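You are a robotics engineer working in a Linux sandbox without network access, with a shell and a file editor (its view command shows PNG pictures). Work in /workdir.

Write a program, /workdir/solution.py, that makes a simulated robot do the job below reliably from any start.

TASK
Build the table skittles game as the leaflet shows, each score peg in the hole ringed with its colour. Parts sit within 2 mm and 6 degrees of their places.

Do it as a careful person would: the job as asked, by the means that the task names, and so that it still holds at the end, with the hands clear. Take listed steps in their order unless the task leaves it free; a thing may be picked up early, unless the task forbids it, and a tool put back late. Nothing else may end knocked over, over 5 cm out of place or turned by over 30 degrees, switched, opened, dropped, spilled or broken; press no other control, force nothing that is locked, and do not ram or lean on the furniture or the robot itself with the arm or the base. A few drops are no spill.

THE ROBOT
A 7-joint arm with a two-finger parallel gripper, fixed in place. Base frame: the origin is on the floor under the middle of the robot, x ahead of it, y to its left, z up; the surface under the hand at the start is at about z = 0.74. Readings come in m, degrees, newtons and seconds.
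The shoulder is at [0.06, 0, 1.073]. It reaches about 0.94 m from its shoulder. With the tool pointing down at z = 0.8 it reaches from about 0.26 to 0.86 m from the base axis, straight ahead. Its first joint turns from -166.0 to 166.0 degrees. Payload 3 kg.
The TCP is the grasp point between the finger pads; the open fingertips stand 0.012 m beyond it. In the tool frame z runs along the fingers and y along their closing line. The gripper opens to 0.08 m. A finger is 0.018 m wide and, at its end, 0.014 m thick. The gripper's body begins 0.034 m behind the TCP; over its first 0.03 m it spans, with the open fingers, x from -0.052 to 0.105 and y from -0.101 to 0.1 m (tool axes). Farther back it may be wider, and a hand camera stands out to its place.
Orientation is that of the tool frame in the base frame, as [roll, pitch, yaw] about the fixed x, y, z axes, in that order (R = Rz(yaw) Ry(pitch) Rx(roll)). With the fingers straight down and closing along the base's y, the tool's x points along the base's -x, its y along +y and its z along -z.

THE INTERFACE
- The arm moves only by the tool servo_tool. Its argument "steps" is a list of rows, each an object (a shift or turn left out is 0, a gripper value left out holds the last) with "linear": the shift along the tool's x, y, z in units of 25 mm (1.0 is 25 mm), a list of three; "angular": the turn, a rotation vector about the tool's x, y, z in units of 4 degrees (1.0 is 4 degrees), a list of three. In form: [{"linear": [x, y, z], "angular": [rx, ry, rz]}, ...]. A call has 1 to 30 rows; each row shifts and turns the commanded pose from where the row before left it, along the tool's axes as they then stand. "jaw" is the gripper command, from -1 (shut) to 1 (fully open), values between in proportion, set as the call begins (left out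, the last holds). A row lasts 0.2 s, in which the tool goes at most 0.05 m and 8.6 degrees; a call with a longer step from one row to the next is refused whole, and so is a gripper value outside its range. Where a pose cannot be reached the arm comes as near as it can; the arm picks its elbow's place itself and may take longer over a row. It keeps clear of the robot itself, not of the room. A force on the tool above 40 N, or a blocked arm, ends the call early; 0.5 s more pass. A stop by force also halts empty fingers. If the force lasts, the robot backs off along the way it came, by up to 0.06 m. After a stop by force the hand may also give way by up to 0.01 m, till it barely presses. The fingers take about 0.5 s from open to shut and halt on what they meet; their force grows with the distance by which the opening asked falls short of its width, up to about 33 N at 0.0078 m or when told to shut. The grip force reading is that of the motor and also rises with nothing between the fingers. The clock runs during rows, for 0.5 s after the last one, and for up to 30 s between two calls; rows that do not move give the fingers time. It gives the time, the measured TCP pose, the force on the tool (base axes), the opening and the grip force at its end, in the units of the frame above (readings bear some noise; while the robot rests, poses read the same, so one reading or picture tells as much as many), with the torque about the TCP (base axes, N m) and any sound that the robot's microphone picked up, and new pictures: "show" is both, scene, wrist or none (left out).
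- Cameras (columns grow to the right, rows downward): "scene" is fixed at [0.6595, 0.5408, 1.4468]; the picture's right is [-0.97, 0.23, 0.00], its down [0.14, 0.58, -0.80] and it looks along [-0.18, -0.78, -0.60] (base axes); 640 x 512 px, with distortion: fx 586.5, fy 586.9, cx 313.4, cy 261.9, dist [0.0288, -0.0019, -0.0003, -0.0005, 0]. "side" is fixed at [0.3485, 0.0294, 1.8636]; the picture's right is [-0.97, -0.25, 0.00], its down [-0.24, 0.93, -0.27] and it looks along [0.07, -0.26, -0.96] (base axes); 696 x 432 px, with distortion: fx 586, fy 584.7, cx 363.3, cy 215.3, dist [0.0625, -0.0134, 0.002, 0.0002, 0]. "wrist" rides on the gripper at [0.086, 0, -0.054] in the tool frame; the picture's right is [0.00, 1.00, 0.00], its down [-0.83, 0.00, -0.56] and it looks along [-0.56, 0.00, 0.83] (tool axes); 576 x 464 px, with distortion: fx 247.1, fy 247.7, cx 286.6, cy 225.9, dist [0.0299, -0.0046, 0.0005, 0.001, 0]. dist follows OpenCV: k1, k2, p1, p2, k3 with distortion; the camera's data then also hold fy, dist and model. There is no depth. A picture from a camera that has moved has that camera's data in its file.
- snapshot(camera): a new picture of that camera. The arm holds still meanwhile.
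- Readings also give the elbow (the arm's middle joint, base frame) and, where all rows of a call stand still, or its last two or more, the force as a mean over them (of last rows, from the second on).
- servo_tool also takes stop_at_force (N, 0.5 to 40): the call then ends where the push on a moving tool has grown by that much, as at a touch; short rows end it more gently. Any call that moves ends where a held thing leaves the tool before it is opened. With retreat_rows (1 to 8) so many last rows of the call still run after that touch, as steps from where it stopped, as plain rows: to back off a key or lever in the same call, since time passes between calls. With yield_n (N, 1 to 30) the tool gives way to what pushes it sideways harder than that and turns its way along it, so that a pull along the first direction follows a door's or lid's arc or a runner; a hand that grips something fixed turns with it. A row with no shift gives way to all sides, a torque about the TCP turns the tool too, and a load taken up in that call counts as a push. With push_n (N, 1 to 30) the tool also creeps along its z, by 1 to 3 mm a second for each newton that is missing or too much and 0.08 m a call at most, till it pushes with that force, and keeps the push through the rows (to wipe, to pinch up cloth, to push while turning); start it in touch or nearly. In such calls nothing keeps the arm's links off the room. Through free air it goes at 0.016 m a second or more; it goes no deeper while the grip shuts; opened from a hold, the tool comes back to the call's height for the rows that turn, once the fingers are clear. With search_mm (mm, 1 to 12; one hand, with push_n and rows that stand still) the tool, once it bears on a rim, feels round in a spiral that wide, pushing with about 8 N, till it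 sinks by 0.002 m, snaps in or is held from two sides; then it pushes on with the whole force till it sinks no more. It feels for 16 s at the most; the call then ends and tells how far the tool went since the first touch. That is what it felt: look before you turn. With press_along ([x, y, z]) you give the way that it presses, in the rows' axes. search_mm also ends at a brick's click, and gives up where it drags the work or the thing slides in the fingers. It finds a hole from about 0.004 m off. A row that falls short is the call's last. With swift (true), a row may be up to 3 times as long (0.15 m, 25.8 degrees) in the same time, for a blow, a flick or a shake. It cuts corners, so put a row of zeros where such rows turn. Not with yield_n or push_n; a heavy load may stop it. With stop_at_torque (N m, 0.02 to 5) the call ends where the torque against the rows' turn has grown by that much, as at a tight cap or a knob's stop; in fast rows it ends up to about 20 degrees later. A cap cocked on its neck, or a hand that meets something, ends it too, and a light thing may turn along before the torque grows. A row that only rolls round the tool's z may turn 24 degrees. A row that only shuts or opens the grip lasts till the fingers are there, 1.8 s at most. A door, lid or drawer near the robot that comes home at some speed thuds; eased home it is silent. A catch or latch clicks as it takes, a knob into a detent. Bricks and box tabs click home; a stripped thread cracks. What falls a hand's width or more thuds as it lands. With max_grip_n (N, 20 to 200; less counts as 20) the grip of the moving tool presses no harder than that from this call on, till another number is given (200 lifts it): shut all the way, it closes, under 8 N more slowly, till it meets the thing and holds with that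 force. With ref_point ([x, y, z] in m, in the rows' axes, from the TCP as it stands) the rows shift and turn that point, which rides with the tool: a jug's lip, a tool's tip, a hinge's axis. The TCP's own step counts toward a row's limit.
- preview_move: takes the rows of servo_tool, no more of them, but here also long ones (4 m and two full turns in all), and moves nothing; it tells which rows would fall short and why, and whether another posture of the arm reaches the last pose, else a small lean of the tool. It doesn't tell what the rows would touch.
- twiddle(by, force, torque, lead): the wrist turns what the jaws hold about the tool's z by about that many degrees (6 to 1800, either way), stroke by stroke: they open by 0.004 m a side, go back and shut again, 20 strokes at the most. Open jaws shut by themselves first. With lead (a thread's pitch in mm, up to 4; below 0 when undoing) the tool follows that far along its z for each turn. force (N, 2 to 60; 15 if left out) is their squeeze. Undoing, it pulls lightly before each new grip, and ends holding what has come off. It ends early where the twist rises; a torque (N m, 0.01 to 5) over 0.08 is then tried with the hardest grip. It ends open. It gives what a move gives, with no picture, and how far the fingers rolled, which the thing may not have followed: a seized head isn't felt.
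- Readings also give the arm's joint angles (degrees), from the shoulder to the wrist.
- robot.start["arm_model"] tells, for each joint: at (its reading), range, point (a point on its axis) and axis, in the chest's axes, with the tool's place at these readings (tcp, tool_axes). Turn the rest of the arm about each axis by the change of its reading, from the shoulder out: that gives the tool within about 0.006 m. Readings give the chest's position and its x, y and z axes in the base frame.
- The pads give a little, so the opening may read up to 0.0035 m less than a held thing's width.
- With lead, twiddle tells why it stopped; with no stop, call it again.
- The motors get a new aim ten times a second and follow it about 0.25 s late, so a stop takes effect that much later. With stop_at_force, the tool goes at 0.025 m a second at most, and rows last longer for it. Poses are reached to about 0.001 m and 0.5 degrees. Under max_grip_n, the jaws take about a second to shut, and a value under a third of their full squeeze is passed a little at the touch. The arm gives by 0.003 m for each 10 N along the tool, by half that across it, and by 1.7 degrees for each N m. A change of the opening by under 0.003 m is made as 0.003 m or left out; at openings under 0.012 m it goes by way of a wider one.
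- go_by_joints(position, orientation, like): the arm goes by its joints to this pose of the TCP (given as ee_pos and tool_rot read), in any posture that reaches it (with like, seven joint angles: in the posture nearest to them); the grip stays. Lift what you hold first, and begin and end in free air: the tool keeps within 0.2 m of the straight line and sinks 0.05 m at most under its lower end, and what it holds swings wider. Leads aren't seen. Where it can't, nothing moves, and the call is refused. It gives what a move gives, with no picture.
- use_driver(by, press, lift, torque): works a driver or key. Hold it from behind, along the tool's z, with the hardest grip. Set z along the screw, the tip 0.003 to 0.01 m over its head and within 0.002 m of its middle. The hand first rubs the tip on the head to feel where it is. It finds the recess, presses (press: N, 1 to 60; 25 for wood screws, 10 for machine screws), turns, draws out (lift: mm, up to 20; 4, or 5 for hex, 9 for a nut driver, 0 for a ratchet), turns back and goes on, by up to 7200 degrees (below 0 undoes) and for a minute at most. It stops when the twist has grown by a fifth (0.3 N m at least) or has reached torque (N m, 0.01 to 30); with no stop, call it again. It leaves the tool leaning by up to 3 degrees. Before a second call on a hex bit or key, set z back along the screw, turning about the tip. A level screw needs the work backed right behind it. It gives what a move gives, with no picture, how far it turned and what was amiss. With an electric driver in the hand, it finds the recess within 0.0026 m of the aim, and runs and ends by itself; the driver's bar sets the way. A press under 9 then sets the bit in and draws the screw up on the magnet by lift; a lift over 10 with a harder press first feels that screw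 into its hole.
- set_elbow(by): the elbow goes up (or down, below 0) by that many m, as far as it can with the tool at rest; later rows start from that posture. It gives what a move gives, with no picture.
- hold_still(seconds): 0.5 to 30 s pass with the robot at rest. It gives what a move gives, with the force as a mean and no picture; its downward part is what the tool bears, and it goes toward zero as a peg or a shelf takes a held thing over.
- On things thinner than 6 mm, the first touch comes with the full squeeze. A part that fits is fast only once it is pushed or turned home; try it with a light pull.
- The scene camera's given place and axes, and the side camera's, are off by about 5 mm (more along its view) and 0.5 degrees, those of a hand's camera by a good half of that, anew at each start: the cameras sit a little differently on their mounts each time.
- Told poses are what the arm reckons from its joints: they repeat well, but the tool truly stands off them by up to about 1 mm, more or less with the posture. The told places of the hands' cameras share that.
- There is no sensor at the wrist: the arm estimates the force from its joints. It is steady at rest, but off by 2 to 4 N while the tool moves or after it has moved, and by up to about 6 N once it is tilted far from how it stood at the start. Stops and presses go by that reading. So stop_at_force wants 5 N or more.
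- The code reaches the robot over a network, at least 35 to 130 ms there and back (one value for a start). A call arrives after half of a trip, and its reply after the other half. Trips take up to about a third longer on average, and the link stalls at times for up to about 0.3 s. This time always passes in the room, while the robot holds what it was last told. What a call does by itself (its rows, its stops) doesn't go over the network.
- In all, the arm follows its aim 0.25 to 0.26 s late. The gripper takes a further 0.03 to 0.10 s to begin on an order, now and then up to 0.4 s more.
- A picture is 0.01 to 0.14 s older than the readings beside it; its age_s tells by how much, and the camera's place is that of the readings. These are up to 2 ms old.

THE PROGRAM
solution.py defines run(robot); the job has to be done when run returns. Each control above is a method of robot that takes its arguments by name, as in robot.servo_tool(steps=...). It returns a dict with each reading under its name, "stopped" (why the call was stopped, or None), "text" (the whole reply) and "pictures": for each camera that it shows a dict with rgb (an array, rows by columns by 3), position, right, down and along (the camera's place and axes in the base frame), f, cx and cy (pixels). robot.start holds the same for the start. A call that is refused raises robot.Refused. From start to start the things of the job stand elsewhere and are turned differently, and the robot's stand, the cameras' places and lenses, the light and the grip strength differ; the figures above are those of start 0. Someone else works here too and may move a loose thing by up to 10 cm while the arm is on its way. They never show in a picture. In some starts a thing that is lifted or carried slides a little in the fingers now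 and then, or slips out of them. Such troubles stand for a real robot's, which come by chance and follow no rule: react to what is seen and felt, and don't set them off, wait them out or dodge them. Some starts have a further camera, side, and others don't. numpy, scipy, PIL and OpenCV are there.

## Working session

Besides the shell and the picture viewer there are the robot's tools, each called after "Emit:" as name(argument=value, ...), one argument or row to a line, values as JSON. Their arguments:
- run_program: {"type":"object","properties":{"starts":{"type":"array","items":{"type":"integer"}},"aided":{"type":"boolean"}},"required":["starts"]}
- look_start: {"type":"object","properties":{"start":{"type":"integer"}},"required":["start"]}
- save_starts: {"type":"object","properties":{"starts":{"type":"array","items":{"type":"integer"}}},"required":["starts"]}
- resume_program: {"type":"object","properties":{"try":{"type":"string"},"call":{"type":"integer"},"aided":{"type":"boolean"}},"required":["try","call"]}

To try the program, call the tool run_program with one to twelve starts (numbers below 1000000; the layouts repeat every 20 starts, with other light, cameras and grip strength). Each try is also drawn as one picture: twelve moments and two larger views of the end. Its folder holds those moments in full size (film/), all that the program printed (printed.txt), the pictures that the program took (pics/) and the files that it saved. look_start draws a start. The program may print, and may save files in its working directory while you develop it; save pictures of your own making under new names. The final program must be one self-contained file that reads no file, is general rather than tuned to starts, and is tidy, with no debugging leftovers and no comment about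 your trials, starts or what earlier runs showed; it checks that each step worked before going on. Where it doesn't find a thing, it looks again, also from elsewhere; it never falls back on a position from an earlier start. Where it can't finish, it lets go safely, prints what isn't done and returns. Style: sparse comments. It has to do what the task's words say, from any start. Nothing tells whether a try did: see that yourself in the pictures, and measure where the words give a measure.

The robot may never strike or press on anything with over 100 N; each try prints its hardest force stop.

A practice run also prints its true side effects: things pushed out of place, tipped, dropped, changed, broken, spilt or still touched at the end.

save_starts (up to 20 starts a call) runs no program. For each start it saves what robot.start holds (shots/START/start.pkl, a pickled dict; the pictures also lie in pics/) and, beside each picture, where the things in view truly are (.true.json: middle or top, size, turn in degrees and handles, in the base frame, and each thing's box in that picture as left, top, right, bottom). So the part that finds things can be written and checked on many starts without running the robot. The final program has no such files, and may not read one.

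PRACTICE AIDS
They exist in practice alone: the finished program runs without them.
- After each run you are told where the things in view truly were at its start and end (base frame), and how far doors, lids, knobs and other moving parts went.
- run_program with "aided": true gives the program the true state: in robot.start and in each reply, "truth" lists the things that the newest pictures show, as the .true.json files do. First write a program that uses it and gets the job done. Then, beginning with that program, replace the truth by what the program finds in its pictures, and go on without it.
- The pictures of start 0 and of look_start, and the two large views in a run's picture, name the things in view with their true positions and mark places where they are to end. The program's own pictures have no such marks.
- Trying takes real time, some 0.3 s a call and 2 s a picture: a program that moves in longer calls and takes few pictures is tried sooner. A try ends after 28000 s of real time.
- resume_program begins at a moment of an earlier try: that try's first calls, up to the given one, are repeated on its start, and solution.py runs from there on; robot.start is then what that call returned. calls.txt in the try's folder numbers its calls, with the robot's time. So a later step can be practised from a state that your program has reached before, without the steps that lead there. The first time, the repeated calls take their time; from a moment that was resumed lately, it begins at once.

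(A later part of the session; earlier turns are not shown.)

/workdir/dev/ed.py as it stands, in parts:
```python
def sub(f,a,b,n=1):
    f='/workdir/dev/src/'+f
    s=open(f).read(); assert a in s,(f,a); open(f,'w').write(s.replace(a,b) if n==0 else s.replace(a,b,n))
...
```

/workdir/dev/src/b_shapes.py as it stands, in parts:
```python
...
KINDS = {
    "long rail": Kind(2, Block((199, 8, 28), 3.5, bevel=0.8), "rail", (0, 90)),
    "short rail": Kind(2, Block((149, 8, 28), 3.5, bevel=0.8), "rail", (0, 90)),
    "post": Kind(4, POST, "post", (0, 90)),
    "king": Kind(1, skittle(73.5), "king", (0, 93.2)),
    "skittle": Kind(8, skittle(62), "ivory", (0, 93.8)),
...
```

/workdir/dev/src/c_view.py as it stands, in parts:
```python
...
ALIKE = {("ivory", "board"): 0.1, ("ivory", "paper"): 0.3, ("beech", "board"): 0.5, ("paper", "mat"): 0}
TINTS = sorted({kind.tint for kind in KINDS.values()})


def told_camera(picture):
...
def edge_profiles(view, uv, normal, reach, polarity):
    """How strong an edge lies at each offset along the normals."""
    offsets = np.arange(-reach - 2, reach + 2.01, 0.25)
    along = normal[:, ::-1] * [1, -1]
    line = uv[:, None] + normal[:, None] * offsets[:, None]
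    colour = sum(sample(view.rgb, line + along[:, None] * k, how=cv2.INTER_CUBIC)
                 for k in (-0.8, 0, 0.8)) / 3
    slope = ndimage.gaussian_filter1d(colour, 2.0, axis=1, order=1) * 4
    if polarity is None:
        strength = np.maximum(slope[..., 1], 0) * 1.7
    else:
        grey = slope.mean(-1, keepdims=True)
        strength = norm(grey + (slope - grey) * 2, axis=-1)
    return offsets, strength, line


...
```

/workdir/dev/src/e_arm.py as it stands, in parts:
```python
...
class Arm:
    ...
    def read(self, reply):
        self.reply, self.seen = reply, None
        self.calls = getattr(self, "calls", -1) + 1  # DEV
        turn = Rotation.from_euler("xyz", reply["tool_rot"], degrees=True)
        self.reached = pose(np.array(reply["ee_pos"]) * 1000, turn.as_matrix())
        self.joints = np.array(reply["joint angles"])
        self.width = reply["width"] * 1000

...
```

```bash
cd /workdir; cat dev/src/g_job.py dev/src/z_run.py
```

```text
# ---------------------------------------------------------------- looking

TABLE_HEIGHT = 740
WHOLE_BENCH = (-520, -225), (560, 240)


class Lookout:
    """Keeps the picture of the bench true."""

    def __init__(self, robot):
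        self.robot, self.arm, self.bench = robot, Arm(robot), Bench()
        self.held = self.hold = None  # the part in the hand and its pose in the tool frame
        self.surveys = 0
        self.arm.job = self  # DEV

    def clear(self, poses):
        return self.bench.air_is_clear(poses, self.held, self.hold)

    def look(self, sights):
        """Takes a picture for each (target, yaw, tilt, distance) from the nearest pose in reach."""
        arm, views = self.arm, []
        for target, yaw, tilt, distance in sights:
            target = np.array(target, float)
            off = wrap(arm.outward(target) - yaw)
            ways = sorted(itertools.product((0, 0.3, 0.6, 1), (0, 10, 20, 30, -10, -25), (0, 30, 70)),
                          key=lambda w: abs(w[0] * off) * 0.3 + abs(w[1]) + w[2] / 3)
            poses = [arm.sight(target, yaw + a * off, tilt + b, distance + c) for a, b, c in ways]
            for T, reached in zip(poses, arm.solve(poses)[1]):
                if reached and norm(T[:2, 3] - arm.shoulder[:2]) > 300 and self.clear([T]):
                    arm.travel(T, self.clear, 80, look=True)
                    views.append(arm.view())
                    break
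        return views

    def spot_from_above(self, distance):
        """The board's pose in a picture of where it is thought to be, or None."""
        middle = apply(self.bench.board, BOARD.middle)
        for view in self.look([(middle, 90, 20, distance)]):
            T, score = spot_board(view, middle, distance / 2, BOARD_TOP, distance / 170)
            print("   spot", twist(T)[[0, 1, 5]], score)  # DEV
            if score > 0.75:
                return T
        return None

    def find_board(self):
        """Sets the bench frame by the board, as the fixed cameras or else the hand's camera see it."""
        arm = self.arm
        found = [spot_board(View(picture, told_camera(picture)), X * 300, 750, TABLE_HEIGHT + BOARD_TOP, 4)
                 for name, picture in self.robot.start["pictures"].items() if name != "wrist"]
        guesses = [(T, 280) for T, score in sorted(found, key=lambda f: -f[1]) if score > 0.8]
        guesses += [(spin(Z, turn) @ shift(520, 0, TABLE_HEIGHT) @ spin(Z, -90), 480)
                    for turn in (0, 35, 70, -35, -70)]
        for arm.frame, distance in guesses:
            T = self.spot_from_above(distance)
            if T is not None:
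                arm.frame = arm.frame @ T
                return
        raise Trouble("the board was not found")

    def calibrate(self, views, spread, reaches):
        """Corrects the bench frame and the camera's mount so that all views agree on the board."""
        sigma = np.array([5, 5, 5, 0.1, 0.1, 2, 3, 3, 6, 0.5, 0.5, 0.5]) * spread
        x, met, count = fit(BOARD, views, lambda x, v: inv(v.camera @ motion(x[6:])) @ motion(x[:6]), sigma, reaches)
        print("   cal", x, met @ count / count.sum())  # DEV
        if met @ count < 0.5 * max(count.sum(), 500):
            raise Trouble("the board's marks were not seen clearly")
        frame, mount = motion(x[:6]), motion(x[6:])
        self.arm.frame, self.arm.mount = self.arm.frame @ frame, self.arm.mount @ mount
        return [view.corrected(frame, mount) for view in views]

    def survey(self):
        """Pictures of the whole bench, each time from somewhat other places."""
        aside = (0, 1, -1)[self.surveys % 3]
        self.surveys += 1
        row = np.array([-430, -310, -170, 0, 170, 290, 400, 490]) + 30 * aside
        return self.look([((x, -90, 20), 90 + 35 * aside, 20, 300) for x in row] +
                         [((x, 90, 20), 90 + 35 * aside, 25, 280) for x in row[::-1]])

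    def get_bearings(self):
        """Finds the board, the leaflet and the parts."""
        arm, bench = self.arm, self.bench
        self.find_board()
        sights = (0, 12, 210), (-75, 25, 190), (-30, 45, 190), (20, 28, 160), (75, 40, 200), (125, 22, 210)
        close = self.look([(BOARD.middle, 90 + yaw, tilt, distance) for yaw, tilt, distance in sights])
        close = self.calibrate(close, 1, (8, 5, 3, 1.5, 1.5))
        bench.seats = list_seats(read_rings(close))
        views = self.calibrate(close + self.survey(), 0.4, (3, 2, 1.5, 1.5))[len(close):]
        arm.lighting = read_lighting(views, bench.board)
        for view in views:
            view.lighting = arm.lighting
        bench.leaflet = spot_leaflet(views)
        self.update(views, *WHOLE_BENCH)

    def update(self, views, low, high):
        """Checks the loose parts that the views show between low and high, and seeks the missing ones."""
        bench = self.bench
        for part in bench.loose():
            if not over(part.middle, low, high) or len(part.covers(views, bench.parts)) < 2:
                continue
            found = Part(part.name, part.pose)
            found.converge(views, [p for p in bench.parts if p is not part], bench.board)
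            found.settle()
            if found.quality < 0.3:
                print("   gone", part.name, part.middle, found.quality)  # DEV
                bench.parts.remove(part)
            elif part.apart(found.pose) > 3:
                print("   shifted", part.name, part.middle, found.middle, part.apart(found.pose), found.quality)  # DEV
                bench.parts[bench.parts.index(part)] = found
        if bench.missing():
            n = len(bench.parts)  # DEV
            bench.parts += detect(views, bench.missing(), low, high, bench, bench.parts)
            print("   found", [(p.name, p.middle.round(), round(p.tilt), round(p.quality, 2)) for p in bench.parts[n:] if n or p.tilt > 2 or p.quality < 0.45], dict(bench.missing()))  # DEV

    def inspect(self, part):
        """Looks at a loose part from three sides, to know exactly how it lies or where it has gone."""
        bench, middle = self.bench, part.middle
        views = self.look([(middle, self.arm.outward(middle) + yaw, 38, 190) for yaw in (-65, 55, 175)])
        before = part.pose  # DEV
        part.converge(views, bench.parts, bench.board)
        if part.quality < 0.3:
            print("   lost", part.name, middle, part.quality)  # DEV
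            bench.parts.remove(part)
        else:
            part.refine(views, bench.parts)
            print("   inspect %s %s t%.1f q%.2f moved %.1f sure %.2f" % (part.name, part.middle.round(), part.tilt, part.quality, part.apart(before), getattr(part, "sure", 0)))  # DEV
        self.update(views, middle[:2] - 140, middle[:2] + 140)
        for other in bench.loose():
            other.inspected |= norm(other.middle - middle) < 25

    def track_board(self, views, looseness=1):
        """Follows the board, which lies loose. Returns False if its marks are not where they should show."""
        bench, shapes = self.bench, [(p.shape, p.pose) for p in self.bench.parts]

        def moved(x):
            return bench.board @ shift(*x[:2]) @ spin(Z, x[2])

        x, met, count = fit(BOARD, views, lambda x, v: v.inverse @ moved(x), np.array([1, 1, 0.4]) * looseness,
                            (3 * looseness, 3, 2, 1.5), [v.clear_of(v.eye - Z * 2000, shapes) for v in views])
        seen = met @ count > max(0.5 * count.sum(), 10)
        NOTE.append("b(%.1f %.1f %.1f|%.2f %d)" % (*x, met @ count / max(count.sum(), 1), count.sum()))  # DEV
        if seen:
            bench.move_board(moved(x))
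        return seen or count.sum() < 20

    def audit(self):
        """Looks at the game from all sides; parts that are not in their seats count as loose again."""
        bench = self.bench
        middle = apply(bench.board, BOARD.middle)
        views = self.look([(middle, self.arm.outward(middle) + yaw, 32, 240) for yaw in (-70, 10, 90, 175)])
        if not self.track_board(views, 3):
            T = self.spot_from_above(320)
            if T is None:
                raise Trouble("the board was not found again")
            bench.move_board(T)
            self.track_board(views, 3)
        for part in bench.parts:
            if part.seat is not None and not part.is_there(views, bench.parts):
                print(f"The {part.name} is out of its place.")
                part.seat, part.inspected = None, False
        self.update(views, middle[:2] - 200, middle[:2] + 200)
        print("   audit", *NOTE)  # DEV
        NOTE.clear()  # DEV


# ---------------------------------------------------------------- the job

class Job(Lookout):
    def aim_at(self, move):
        """Checks from above that the part and its neighbours are as thought; returns the tool's goal."""
        arm, bench, part = self.arm, self.bench, move.part
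        arm.travel(move.start.tool, self.clear, 80, look=True, above=45)
        view, found = arm.view(), Part(part.name, part.pose)
        quality = found.refit([view], (2, 2, 0, 0, 0, 2), (4, 3, 2, 1.5), [p for p in bench.parts if p is not part])
        NOTE.append("aim(%.1f q%.2f)" % (part.apart(found.pose), quality))  # DEV
        doubted = [p for p in bench.loose() if norm(p.middle - part.middle) < 200
                   and max(p.covers([view], bench.parts), default=1) < 0.17]
        if quality < 0.15 or part.apart(found.pose) > 3:
            doubted.insert(0, part)
        for other in doubted:
            if other.doubts < 2:
                other.doubts += 1
                print("   doubt", other.name, other.middle, other.covers([view], bench.parts), *NOTE)  # DEV
                self.inspect(other)
                return None
        return found.pose @ inv(part.pose) @ move.start.tool if part not in doubted else move.start.tool

    def take(self, move, tool):
        arm, part = self.arm, move.part
        arm.follow([shift(z=arm.goal[2, 3] - tool[2, 3]) @ tool], move.start.opening, rest=2)
        if arm.move(tool, 5, rest=1, stop_at_force=12) or not arm.near(tool):
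            part.failed.append(tool)
            raise Trouble(f"the way to the {part.name} was blocked")
        arm.follow([], 0, rest=3)
        NOTE.append("w%.1f" % arm.width)  # DEV
        if not -3.5 < arm.width - move.grip.width < 1.5:
            part.failed.append(tool)
            self.let_go(move.start.opening)
            raise Trouble(f"the fingers did not close squarely on the {part.name}")
        miss = twist(inv(arm.tool) @ tool) * [1, 0, 1, 0, 1, 0]
        self.held, self.hold, self.span = part, motion(miss) @ inv(move.grip.pose), move.grip.width

    def let_go(self, opening):
        """Opens the fingers and rises clear of what they held."""
        arm = self.arm
        arm.follow([], opening, rest=2)
        self.held = None
        arm.move(shift(z=55) @ arm.goal, 15, look=True)

    def fit_held(self, start, sigma, reaches):
        """How well the held part fits the picture near the hold start, and its hold after the fit."""
        arm, part = self.arm, Part(self.held.name, self.arm.tool @ start)
        if arm.width < self.span - 4:
            raise Trouble(f"the {part.name} slipped from the fingers")
        return part.refit([arm.view()], sigma, reaches, axes=arm.tool), inv(arm.tool) @ part.pose

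    def find_held(self):
        """Returns whether the part has slid in the fingers, and how it is held."""
        firm = self.fit_held(self.hold, (0.6, 0.3, 0.5, 0, 0.7, 0), (3, 2, 1.5))
        starts = [(0, 0), (6, 0), (0, 10), (0, -10), (0, 22), (0, -22)][:1 if firm[0] > 0.6 else 6]
        slid = max((self.fit_held(shift(z=depth) @ spin(Y, turn) @ self.hold, (5, 0.3, 6, 0, 8, 0), (14, 9, 5, 3, 2, 1.5))
                    for depth, turn in starts), key=lambda f: f[0])
        has_slid = slid[0] > max(firm[0] + 0.15, 0.3)
        NOTE.append("%s(%.1f %.1f %.1f q%.2f/%.2f)" % ("SLID" if has_slid else "h", *twist((slid if has_slid else firm)[1] @ inv(self.hold))[[0, 2, 4]], firm[0], slid[0]))  # DEV
        hold = (slid if has_slid else firm)[1]
        self.held.pose = self.arm.tool @ hold
        return has_slid, hold

    def carry(self, targets, above):
        """Brings the held part to this height above the best of the targets; returns the stance and hold there."""
        arm = self.arm
        for _ in range(4):
            end = Planner(arm, self.bench, self.held).leave(self.hold, self.span, targets)
            if end.tool is None:
                raise Trouble(f"there is no room to leave the {self.held.name} as it is held")
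            arm.travel(end.tool, self.clear, look=True, above=above)
            has_slid, hold = self.find_held()
            if not has_slid:
                return end, hold
            self.hold = hold
        raise Trouble(f"the {self.held.name} keeps sliding in the fingers")

    def insert(self, seat, wary):
        """Puts the held part into the seat. Returns whether it went in."""
        arm, bench = self.arm, self.bench
        end, hold = self.carry([(0, bench.board @ seat.pose)], seat.depth + 20)
        place = inv(bench.board) @ end.part_pose
        if not self.track_board([arm.view()]) and not self.track_board([arm.view()], 4):
            raise Trouble("the board is not where it was")
        entry = shift(z=seat.depth + 7) @ bench.board @ place @ inv(hold)
        path = [shift(z=arm.goal[2, 3] - entry[2, 3]) @ entry]
        if arm.follow(path + arm.line(path[0], entry, 5), look=True, stop_at_force=10):
            raise Trouble(f"something is in the way of the {seat.name}")
        if self.find_held()[0] and wary:
            return False
        self.track_board([arm.view()])
        home = bench.board @ place @ inv(hold)
        arm.move(shift(z=seat.depth + 3) @ home, rest=2)
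        pre = arm.tool[:2, 3] - home[:2, 3]  # DEV
        arm.move(shift(z=-3.5) @ home, 2, rest=0, stop_at_force=8)
        NOTE.append("pre%s end%.1f F%.0f" % (pre.round(1), arm.tool[2, 3] - home[2, 3], arm.force[2]))  # DEV
        if arm.tool[2, 3] > home[2, 3] + 1.5:
            arm.follow([], rest=3, push_n=12, search_mm=2, press_along=(-arm.tool[2, :3]).tolist())
            NOTE.append("SEARCH%s" % (arm.tool[:3, 3] - home[:3, 3]).round(1))  # DEV
        if abs(arm.tool[2, 3] - home[2, 3]) > 1.5 or arm.width < self.span - 4:
            return False
        arm.follow([arm.tool], rest=0)
        part = self.held
        part.pose, part.seat = bench.board @ place, next((k for k, s in enumerate(bench.seats) if s is seat), None)
        self.let_go(end.opening)
        self.track_board([arm.view()])
        if not part.is_there([arm.view()], bench.parts):
            self.audit()
        return True

    def set_down(self, targets):
        """Leaves the held part at one of these free places, to be taken anew."""
        arm, part = self.arm, self.held
        end, hold = self.carry(targets, 20)
        home = end.part_pose @ inv(hold)
        stopped = arm.move(shift(z=5) @ home, 5, rest=0, stop_at_force=8)
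        stopped = stopped or arm.move(shift(z=-3.5) @ home, 1.5, rest=0, stop_at_force=6)
        NOTE.append("down%.1f F%.0f" % (arm.tool[2, 3] - home[2, 3], arm.force[2]))  # DEV
        if arm.tool[2, 3] > home[2, 3] + 5 or arm.width < self.span - 4:
            raise Trouble(f"the {part.name} could not be set down")
        arm.follow([arm.tool], rest=0)
        part.pose, part.inspected, part.doubts, part.failed = arm.tool @ hold, False, 0, []
        part.settle()
        self.let_go(end.opening)

    def choose(self, seat):
        """The next move toward filling the seat: strays on the board first, neighbours in the way last."""
        bench = self.bench
        mine = [p for p in bench.loose() if p.name == bench.seats[seat].name]
        near = [p for p in bench.loose() if any(p.gap(other) < 45 for other in mine if other is not p)]
        for parts in (list(filter(bench.on_board, bench.loose())), mine, near):
            move = best_move(self.arm, bench, parts, bench.seats[seat])
            unsure = [p for p in ([move.part] if move else parts) if not p.inspected and (not move or p.is_tricky)]
            if unsure:
                return self.inspect(unsure[0])
            if move:
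                return move
        raise Trouble(f"no {bench.seats[seat].name} can be taken")

    def step(self, seat):
        """Looks at what needs looking at, then moves one part."""
        for _ in range(8):
            move = self.choose(seat)
            tool = self.aim_at(move) if move else None
            if tool is not None:
                break
        else:
            raise Trouble("the parts could not be made out")
        NOTE.insert(0, "%d %.0fs %s %s p%d L%d" % (seat, self.arm.reply["time"], move.part.name, move.part.middle.round(), move.grip.pitch, norm(lean_and_yaw(tool)[0])))  # DEV
        self.take(move, tool)
        if move.seat is None:
            self.set_down(move.targets)
        elif not any(self.insert(move.seat, wary) for wary in (True, False, False)):
            raise Trouble(f"the {move.part.name} would not go in")

    def free_hand(self):
        """Sets down what the hand still holds, or notes that it is lost."""
        arm, part = self.arm, self.held
        for _ in range(3):
            if self.held is None or arm.width < self.span - 4:
                break
            planner = Planner(arm, self.bench, part)
            as_held = pose((0, 0, 0), (arm.tool @ self.hold)[:3, :3])
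            targets = [(cost + extra, T) for extra, turns in next_rests(Part(part.name, as_held)) + [(60, [as_held])]
                       for cost, T in planner.free_places(turns)]
            try:
                self.set_down(targets)
            except Trouble as trouble:
                print(f"Trouble: {trouble}.")
        if self.held:
            self.bench.parts.remove(part)
            if arm.width > self.span - 4:
                arm.move(shift(z=MAT_TOP + 12 - arm.goal[2, 3]) @ arm.goal, 3, stop_at_force=6)
            self.let_go(min(arm.width + 10, 80))

    def open_seats(self):
        return [k for k in range(len(self.bench.seats)) if all(p.seat != k for p in self.bench.parts)]

    def build(self):
        """Fills the seats in order until an audit finds them all filled or no try is left."""
        bench, tries, audited, sought = self.bench, Counter(), False, 0
        while True:
            seats = [k for k in self.open_seats() if tries[k] < 8]
            if any(bench.seats[k].name == "post" for k in self.open_seats()):
                seats = [k for k in seats if not bench.seats[k].name.endswith("rail")]
            if self.arm.reply["time"] > 1600: return  # DEV
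            if not seats and audited:
                return
            try:
                sought = sought + 1 if bench.missing() else 0
                if 0 < sought <= 3:
                    self.update(self.survey(), *WHOLE_BENCH)
                elif not audited and (not seats or audited is None):
                    audited = True
                    self.audit()
                else:
                    tries[seats[0]] += 1
                    audited = False
                    self.step(seats[0])
            except (Trouble, self.robot.Refused) as trouble:
                print(f"Trouble: {trouble}.")
                self.free_hand()
                audited = None
                for part in bench.loose():
                    part.inspected = False
            finally:  # DEV
                print(*NOTE)  # DEV
                NOTE.clear()  # DEV
                dump_state(self)  # DEV


def run(robot):
    job = Job(robot)
    try:
        job.get_bearings()
        job.build()
    except (Trouble, robot.Refused) as trouble:
        print(f"Stopped: {trouble}.")
    left = [job.bench.seats[k].name for k in job.open_seats()]
    print("Not in place: " + ", ".join(left) if left else "The game is built." if job.bench.seats else "Nothing is built.")
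    print("time", job.arm.reply["time"], " " * 1500)  # DEV
```

```bash
cd /workdir; cat dev/lib.py dev/show.py dev/ed.py dev/t_hold.py dev/t_det.py dev/t_plan.py; ls runs
```

```text
import glob,pickle,json,sys,time
for f in sorted(glob.glob('/workdir/dev/src/[a-y]_*.py')): exec(compile(open(f).read(),f,'exec'))
np.set_printoptions(suppress=True,precision=2,linewidth=180)
def load_survey(n):
    d=pickle.load(open(f'/workdir/surv/{n}.pkl','rb'))
    d['views']=[View(*v) for v in d['views']]
    L=read_lighting(d['views'],np.eye(4))
    for v in d['views']: v.lighting=L
    return d
def save(name,img):
    img=np.asarray(img)
    if img.dtype!=np.uint8: img=(np.clip(img,0,1)*255).astype(np.uint8)
    cv2.imwrite(f'/workdir/v/{name}.png',img[...,::-1] if img.ndim==3 else img)
def sheet(imgs,cols):
    imgs=list(imgs)
    while len(imgs)%cols: imgs.append(np.zeros_like(imgs[0]))
    return np.vstack([np.hstack(imgs[i:i+cols]) for i in range(0,len(imgs),cols)])
KIND={'corner post':'post','long rail':'long rail','short rail':'short rail','small skittle':'skittle','king skittle':'king'}
def truth(n,frame):
    out=[]
    for f in sorted(glob.glob(f'/workdir/shots/{n%20}/pics/*.true.json')):
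        for t in json.load(open(f))['things']:
            if t['name'] not in KIND: continue
            c=apply(inv(frame),np.array(t['centre'])*1000)
            if any(norm(c-o['c'])<2 for o in out): continue
            out.append(dict(kind=KIND[t['name']],c=c,yaw=t['yaw']-heading(frame[:3,0]),tilt=t['tilt']))
    return out
def crop(v,items,centre,half=60,zoom=5,mark=True):
    c=v.pixels(np.array(centre,float));M=np.array([[zoom,0,(half-c[0])*zoom],[0,zoom,(half-c[1])*zoom]],float)
    im=cv2.warpAffine((v.rgb*255).astype(np.uint8),M,(2*half*zoom,)*2,flags=cv2.INTER_CUBIC)
    if mark:
      for S,T in items:
        p,a,r=S.outline(apply(inv(T),v.eye))
        for u,k in zip(v.pixels(apply(T,p))@M[:,:2].T+M[:,2],r):
            if abs(u).max()<5000: cv2.circle(im,(int(u[0]*8),int(u[1]*8)),10,(0,255,0) if k else (0,255,255),-1,cv2.LINE_AA,3)
    return im
def recal(d):
    vs=d['views']
    x,met,count=fit(BOARD,vs,lambda x,v:inv(v.camera@motion(x[6:]))@motion(x[:6]),[1,1,.5,.05,.05,1,1,1,1,.3,.3,.5],(3,2,1.5,1.5))
    B,M=motion(x[:6]),motion(x[6:]);d['frame']=d['frame']@B;d['mount']=d['mount']@M
    d['views']=[v.corrected(B,M) for v in vs]
    return d
class RunLog:
    def __init__(s,run):
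        s.dir=glob.glob(f'/workdir/runs/{run}*' if '_' not in run else f'/workdir/runs/{run}')[0];d=pickle.load(open(s.dir+'/log.pkl','rb'));s.log,s.states,s.start=d['log'],d['states'],d['start']
        s.files=sorted(glob.glob(s.dir+'/pics/*_wrist.png'),key=lambda f:int(f.split('/')[-1].split('_')[0]))
        s.bycall={e['call']:e for e in s.log}
    def view(s,e):
        e=s.bycall[e] if isinstance(e,int) else e
        import os
        ix=s.dir+'/index.pkl';rd=lambda f:np.ascontiguousarray(cv2.imread(f)[...,::-1])
        if not hasattr(s,'index'):
            if not os.path.exists(ix): pickle.dump({zlib.crc32(rd(f).tobytes()):f for f in s.files},open(ix,'wb'))
            s.index=pickle.load(open(ix,'rb'))
        rgb=rd(s.index[e['key']])
        tool=inv(e['frame'])@e['reached'];return View(dict(e['meta'],rgb=rgb),tool@e['mount'],tool,e['width'],e['lighting'])
    def bench(s,e):
        e=s.bycall[e] if isinstance(e,int) else e
        b=Bench();b.board,b.leaflet=e['board'],e['leaflet'];b.seats=[Seat(*x) for x in s.states[0]['seats']]
        for n,T,k in e['parts']: p=Part(n,T);p.seat=k;b.parts.append(p)
        return b
    def arm(s):
        a=Arm.__new__(Arm);a.chain=Chain(s.start);a.frame=s.states[-1]['frame'];a.mount=s.states[-1]['mount'];return a
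import sys,re,glob
# compact view of a run's prints: ordinary tokens are dropped
for r in sys.argv[1:]:
    for d in sorted(glob.glob(f'/workdir/runs/{r}*')):
        print('==',d.split('/')[-1])
        for l in open(d+'/printed.txt'):
            l=l.rstrip()
            if not l: continue
            l=re.sub(r'np\.float\d+\(([^)]*)\)',lambda m:m.group(1)[:4],l).replace('array','')
            l=re.sub(r' b\(([-\d.]+) ([-\d.]+) ([-\d.]+)\|([\d.]+) (\d+)\)',lambda m:m.group(0) if max(abs(float(m.group(1))),abs(float(m.group(2))))>0.9 or float(m.group(4))<.6 else '',l)
            l=re.sub(r' h\(([-\d.]+) ([-\d.]+) ([-\d.]+) q([\d.]+)/([\d.]+)\)',lambda m:m.group(0) if max(abs(float(m.group(k))) for k in (1,2,3))>0.9 or float(m.group(4))<.25 else '',l)
            l=re.sub(r' [a-z][a-z]\(([\d.]+) q([\d.]+) m([\d.]+)\)',lambda m:m.group(0) if float(m.group(1))>2.2 or float(m.group(3))<.45 else '',l)
            l=re.sub(r' aim\(([\d.]+) q([\d.]+)\)',lambda m:m.group(0) if float(m.group(1))>1.5 or float(m.group(2))<.3 else '',l)
            l=re.sub(r' w[\d.]+','',l);l=re.sub(r' F-?\d+','',l);l=re.sub(r' +',' ',l);l=l.replace(' sure 0.00','').replace('. ',' ').replace('.]',']')
            if re.fullmatch(r'\d+ \d+s [a-z ]+\[[-\d ]+\] p0 L\d pre\[[-\d. ]+\] end-?[01]\.\d',l): continue
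            m=re.fullmatch(r' inspect [a-z ]+\[[-\d ]+\] t0.0 q([\d.]+) moved ([\d.]+)( sure ([\d.]+))?',l)
            if m and float(m.group(1))>.4 and float(m.group(2))<1.5 and (not m.group(4) or float(m.group(4))>.4): continue
            if l.startswith((' spot',' found [] {}')) or l==' audit': continue
            print(l[:420])
def sub(f,a,b,n=1):
    f='/workdir/dev/src/'+f
    s=open(f).read(); assert a in s,(f,a); open(f,'w').write(s.replace(a,b) if n==0 else s.replace(a,b,n))
def cut(f,a,b,new):
    f='/workdir/dev/src/'+f
    s=open(f).read(); i=s.index(a); j=s.index(b,i) if b else len(s); open(f,'w').write(s[:i]+new+s[j:])
exec(open('/workdir/dev/lib.py').read())
# args: run:name:first:count
ims=[]
for a in sys.argv[1:]:
    r,name,first,count=a.split(':');R=RunLog(r)
    es=[e for e in R.log if e['held'] is not None and e['parts'][e['held']][0].startswith(name)][int(first):int(first)+int(count)]
    for e in es:
        v=R.view(e);T=v.tool@e['hold'];S=KINDS[e['parts'][e['held']][0]].shape
        ims.append(crop(v,[(S,T)],apply(T,S.middle),80,2));cv2.putText(ims[-1],str(e['call']),(3,15),0,.5,(255,255,0))
save('a',sheet(ims,4))
exec(open('/workdir/dev/lib.py').read())
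for n in map(int,sys.argv[1:]):
    d=recal(load_survey(n));detect.log=[];t=time.time()
    L=spot_leaflet(d['views'])
    parts=detect(d['views'],{k:v.count for k,v in KINDS.items()},(-520,-225),(560,240),namedtuple('B','board leaflet')(np.eye(4),L),[])
    pickle.dump(dict(parts=[(p.name,p.pose) for p in parts],leaflet=L,frame=d['frame'],mount=d['mount'],start=d['start']),open(f'/workdir/surv/w{n}.pkl','wb'))
    tr=truth(n,d['frame']);es=[];s=''
    for name in KINDS:
        mine=[p for p in parts if p.name==name];rest=[p.quality for p in detect.log if p.name==name and not any(map(p.overlaps,parts))]
        s+=' %s %.2f/%.2f'%(name[:5],min([p.quality for p in mine]+[9]),max(rest+[0]))
        if name=='top' and mine: s+=' t%d'%mine[0].tilt
    for t_ in tr:
        p=min(parts,key=lambda p:norm(p.middle-t_['c']));es.append(norm((p.middle-t_['c'])[:2]))
        if es[-1]>1.5 or p.name!=t_['kind'] or abs(p.tilt-t_['tilt'])>2: s+='\n     BAD %s %s %s tilt %.1f/%d'%(t_['kind'],t_['c'],p.middle-t_['c'],p.tilt,t_['tilt'])
    print(n,len(parts),'%.0fs'%(time.time()-t),'leaf %.2f'%spot_leaflet.score,None if L is None else (int(L[0,3]),int(L[1,3]),int(heading(L[:3,0]))),'e %.1f'%max(es),'sure',np.array([p.sure for p in parts if p.name=='post']),s,flush=True)
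exec(open('/workdir/dev/lib.py').read())
class FakeArm(Arm):
    def __init__(s,w): s.chain=Chain(w['start']);s.frame=w['frame'];s.mount=w['mount']
def world(n):
    w=pickle.load(open(f'/workdir/surv/w{n}.pkl','rb'));b=Bench();b.leaflet=w['leaflet'];b.parts=[Part(*p) for p in w['parts']]
    b.seats=list_seats(['blue peg','red peg'])
    for p in b.parts: p.settle()
    return FakeArm(w),b
def desc(arm,st): 
    l,y=lean_and_yaw(st.tool);return 'L%d o%d c%.0f'%(norm(l),st.opening,st.cost)
if __name__=='__main__':
  for n in map(int,sys.argv[1:]):
    arm,b=world(n);t0=time.time();worst=0
    for k,seat in enumerate(b.seats):
        for tr in range(5):
            pl=[p for p in b.loose() if p.name==seat.name];t1=time.time()
            move=best_move(arm,b,pl,seat);worst=max(worst,time.time()-t1)
            if not move: print(n,k,seat.name,'NO PLAN',[(p.middle.round(),round(p.tilt)) for p in pl]);pl[0].seat=k;pl[0].pose=seat.pose;break
            p=move.part;end=best_move.end
            if move.seat is None or move.cost>9 or move.grip.pitch: print(n,k,seat.name,p.middle.round(),'t%d'%p.tilt,'p%d'%move.grip.pitch,move.grip.pose[:3,3].round(),'|',desc(arm,move.start),'|',desc(arm,end),'%s t%d'%(end.part_pose[:2,3].round(),Part(p.name,end.part_pose).tilt) if move.seat is None else 'SEAT')
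            p.pose=end.part_pose
            if move.seat is seat: p.seat=k;break
            p.settle()
    print(n,'%.0fs worst %.0f'%(time.time()-t0,worst),flush=True)
002_start11
003_start0
004_start0
005_start0
006_start0
007_start0
007_start9
008_start1
008_start10
008_start2
008_start3
008_start4
008_start5
008_start6
008_start7
008_start8
009_start11
009_start12
009_start13
009_start14
009_start15
009_start16
009_start17
009_start18
009_start19
010_start0
011_start0
012_start0
013_start0
014_start0
015_start20
016_start22
016_start23
016_start24
016_start25
016_start26
016_start28
```

```bash
cd /workdir; cp -r dev/src dev/src_old3; cat > /tmp/e1.py <<'EOF'
exec(open('/workdir/dev/ed.py').read())
sub('c_view.py','''    slope = ndimage.gaussian_filter1d(colour, 2.0, axis=1, order=1) * 4
''','''    # Blur acts on the light itself, so edges keep their places only with the gamma undone.
    light = np.maximum(colour, 0.02) ** GAMMA
    slope = ndimage.gaussian_filter1d(light, 2.0, axis=1, order=1) * 4
    slope /= GAMMA * ndimage.uniform_filter1d(light, 41, axis=1) ** (1 - 1 / GAMMA)
''')
sub('c_view.py','''TINTS = sorted({kind.tint for kind in KINDS.values()})
''','''TINTS = sorted({kind.tint for kind in KINDS.values()})
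GAMMA = 2.2
''')
EOF
python3 /tmp/e1.py; (python3 dev/t_det.py 0 1 2 3 4 5 6 7 8 9 > /tmp/d0.txt 2>&1 &); python3 dev/t_det.py 10 11 12 13 14 15 16 17 18 19 > /tmp/d1.txt 2>&1; sleep 15; cat /tmp/d0.txt /tmp/d1.txt
```

```text
0 20 20s leaf 0.63 (18, 203, -8) e 0.9 sure [0.65 0.81 0.89 0.92]  long  0.76/0.00 short 0.78/0.11 post 0.75/0.00 king 0.91/0.00 skitt 0.61/0.19 blue  0.63/0.00 red p 0.68/0.00 top 0.51/0.10 t0
1 20 20s leaf 0.30 (-75, 209, -14) e 0.7 sure [0.83 0.48 0.73 0.59]  long  0.73/0.00 short 0.78/0.07 post 0.60/0.00 king 0.85/0.00 skitt 0.53/0.07 blue  0.52/0.00 red p 0.58/0.00 top 0.53/0.13 t0
2 20 17s leaf 0.69 (-24, 242, 6) e 1.2 sure [0.6  0.49 0.39 0.71]  long  0.77/0.13 short 0.67/0.19 post 0.68/0.00 king 0.81/0.00 skitt 0.60/0.15 blue  0.48/0.00 red p 0.56/0.00 top 0.51/0.09 t0
3 20 26s leaf 0.50 (-3, 233, 14) e 2.5 sure [0.4  0.38 0.69 0.5 ]  long  0.68/0.17 short 0.64/0.21 post 0.56/0.00 king 0.86/0.00 skitt 0.53/0.23 blue  0.52/0.00 red p 0.63/0.00 top 0.61/0.11 t0
     BAD post [-442.73   23.33   24.15] [ 1.86  0.58 -0.15] tilt 0.0/0
     BAD post [-197.52  116.35   33.26] [ 1.72  0.8  -0.26] tilt 0.0/0
     BAD long rail [-315.13 -178.69   23.01] [ 2.32  1.04 -3.46] tilt 3.2/0
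     BAD short rail [-271.47  -66.9    26.11] [ 1.56  1.15 -0.94] tilt 0.0/0
     BAD long rail [-382.58   -5.56   23.14] [ 1.43  0.6  -0.14] tilt 0.0/0
     BAD short rail [-238.33   -3.91   23.16] [ 1.48  1.22 -0.16] tilt 0.0/0
     BAD skittle [212.61 114.18  40.33] [ 1.46 -0.46 -0.33] tilt 0.0/0
     BAD skittle [371.26 -46.79  40.23] [ 1.76 -0.29 -0.23] tilt 0.0/0
4 20 23s leaf 0.66 (-36, 221, -3) e 1.0 sure [0.15 0.64 0.43 0.45]  long  0.78/0.16 short 0.68/0.23 post 0.66/0.00 king 0.89/0.07 skitt 0.58/0.18 blue  0.58/0.00 red p 0.65/0.00 top 0.57/0.10 t0
5 20 27s leaf 0.64 (-21, 248, 7) e 1.3 sure [0.4  0.61 0.82 0.49]  long  0.75/0.14 short 0.59/0.18 post 0.72/0.00 king 0.88/0.00 skitt 0.65/0.14 blue  0.55/0.00 red p 0.59/0.00 top 0.46/0.08 t49
6 20 26s leaf 0.45 (-78, 251, -20) e 1.0 sure [0.77 0.54 0.76 0.77]  long  0.73/0.00 short 0.61/0.17 post 0.69/0.00 king 0.87/0.00 skitt 0.40/0.10 blue  0.54/0.00 red p 0.57/0.00 top 0.58/0.10 t49
7 20 26s leaf 0.64 (0, 215, 13) e 1.1 sure [0.46 0.72 0.59 0.75]  long  0.76/0.00 short 0.62/0.00 post 0.64/0.00 king 0.88/0.00 skitt 0.71/0.10 blue  0.55/0.00 red p 0.62/0.00 top 0.54/0.10 t0
8 20 24s leaf 0.56 (-72, 194, 11) e 0.8 sure [0.49 0.61 0.39 0.76]  long  0.76/0.17 short 0.76/0.22 post 0.73/0.05 king 0.84/0.00 skitt 0.57/0.11 blue  0.54/0.00 red p 0.62/0.00 top 0.53/0.11 t0
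9 20 31s leaf 0.64 (-102, 197, 7) e 1.4 sure [0.25 0.29 0.75 0.57]  long  0.65/0.17 short 0.61/0.18 post 0.69/0.00 king 0.85/0.00 skitt 0.51/0.23 blue  0.56/0.00 red p 0.63/0.00 top 0.54/0.09 t0
     BAD short rail [-416.02  -33.32    2.4 ] [ 1.44 -0.04  4.32] tilt 80.7/90
10 20 19s leaf 0.57 (-63, 254, -3) e 1.8 sure [0.22 0.49 0.13 0.45]  long  0.73/0.00 short 0.52/0.17 post 0.66/0.00 king 0.85/0.00 skitt 0.52/0.15 blue  0.48/0.00 red p 0.52/0.00 top 0.53/0.05 t0
     BAD short rail [-331.96   53.76   23.25] [-1.68 -0.75 -0.25] tilt 0.0/0
     BAD skittle [384.08 -71.5   40.  ] [-1.48  0.33 -0.  ] tilt 0.0/0
11 20 16s leaf 0.56 (-81, 206, -13) e 1.8 sure [0.63 0.4  0.61 0.63]  long  0.74/0.00 short 0.62/0.18 post 0.69/0.00 king 0.85/0.00 skitt 0.52/0.16 blue  0.50/0.00 red p 0.55/0.00 top 0.52/0.12 t0
     BAD long rail [-270.97 -108.78   25.26] [0.9  1.52 0.43] tilt 0.0/0
     BAD skittle [ 354.81 -147.88   39.26] [1.46 0.64 0.74] tilt 0.0/0
     BAD skittle [453.12 -82.15  30.22] [1.35 0.86 0.78] tilt 0.0/0
12 20 19s leaf 0.67 (-132, 215, -9) e 1.7 sure [0.48 0.49 0.67 0.07]  long  0.75/0.26 short 0.79/0.00 post 0.66/0.00 king 0.81/0.00 skitt 0.57/0.17 blue  0.58/0.00 red p 0.64/0.00 top 0.55/0.13 t0
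     BAD post [-232.49  159.32   10.8 ] [ 1.51 -0.83  0.2 ] tilt 90.0/90
13 20 19s leaf 0.67 (-69, 194, 2) e 1.0 sure [0.62 0.72 0.49 0.64]  long  0.77/0.00 short 0.65/0.21 post 0.57/0.00 king 0.83/0.00 skitt 0.58/0.13 blue  0.53/0.00 red p 0.58/0.00 top 0.58/0.11 t0
14 20 22s leaf 0.62 (18, 212, 14) e 1.3 sure [0.64 0.54 0.58 0.13]  long  0.77/0.00 short 0.71/0.00 post 0.76/0.00 king 0.84/0.00 skitt 0.71/0.13 blue  0.56/0.00 red p 0.63/0.00 top 0.57/0.13 t0
15 20 30s leaf 0.64 (15, 212, 4) e 0.9 sure [0.   0.68 0.74 0.14]  long  0.72/0.00 short 0.77/0.00 post 0.68/0.00 king 0.90/0.00 skitt 0.50/0.33 blue  0.55/0.00 red p 0.61/0.00 top 0.60/0.11 t0
16 20 30s leaf 0.65 (-102, 200, -6) e 1.4 sure [0.44 0.57 0.45 0.6 ]  long  0.75/0.00 short 0.63/0.11 post 0.69/0.00 king 0.89/0.00 skitt 0.55/0.20 blue  0.62/0.21 red p 0.71/0.00 top 0.51/0.24 t0
     BAD short rail [-419.13   -3.61   10.19] [-0.42 -0.95  0.09] tilt 81.5/97
17 20 27s leaf 0.62 (-3, 176, 5) e 1.2 sure [0.3  0.02 0.85 0.52]  long  0.69/0.13 short 0.61/0.17 post 0.69/0.00 king 0.90/0.00 skitt 0.66/0.14 blue  0.62/0.00 red p 0.67/0.00 top 0.53/0.15 t49
18 20 23s leaf 0.65 (-99, 245, -20) e 1.0 sure [0.19 0.4  0.74 0.67]  long  0.79/0.16 short 0.71/0.23 post 0.78/0.00 king 0.89/0.00 skitt 0.67/0.08 blue  0.60/0.00 red p 0.64/0.00 top 0.58/0.07 t0
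19 20 27s leaf 0.51 (-126, 254, -8) e 1.0 sure [1.04 0.53 0.23 0.02]  long  0.78/0.00 short 0.71/0.20 post 0.69/0.00 king 0.91/0.00 skitt 0.72/0.15 blue  0.57/0.00 red p 0.62/0.00 top 0.56/0.16 t0
```

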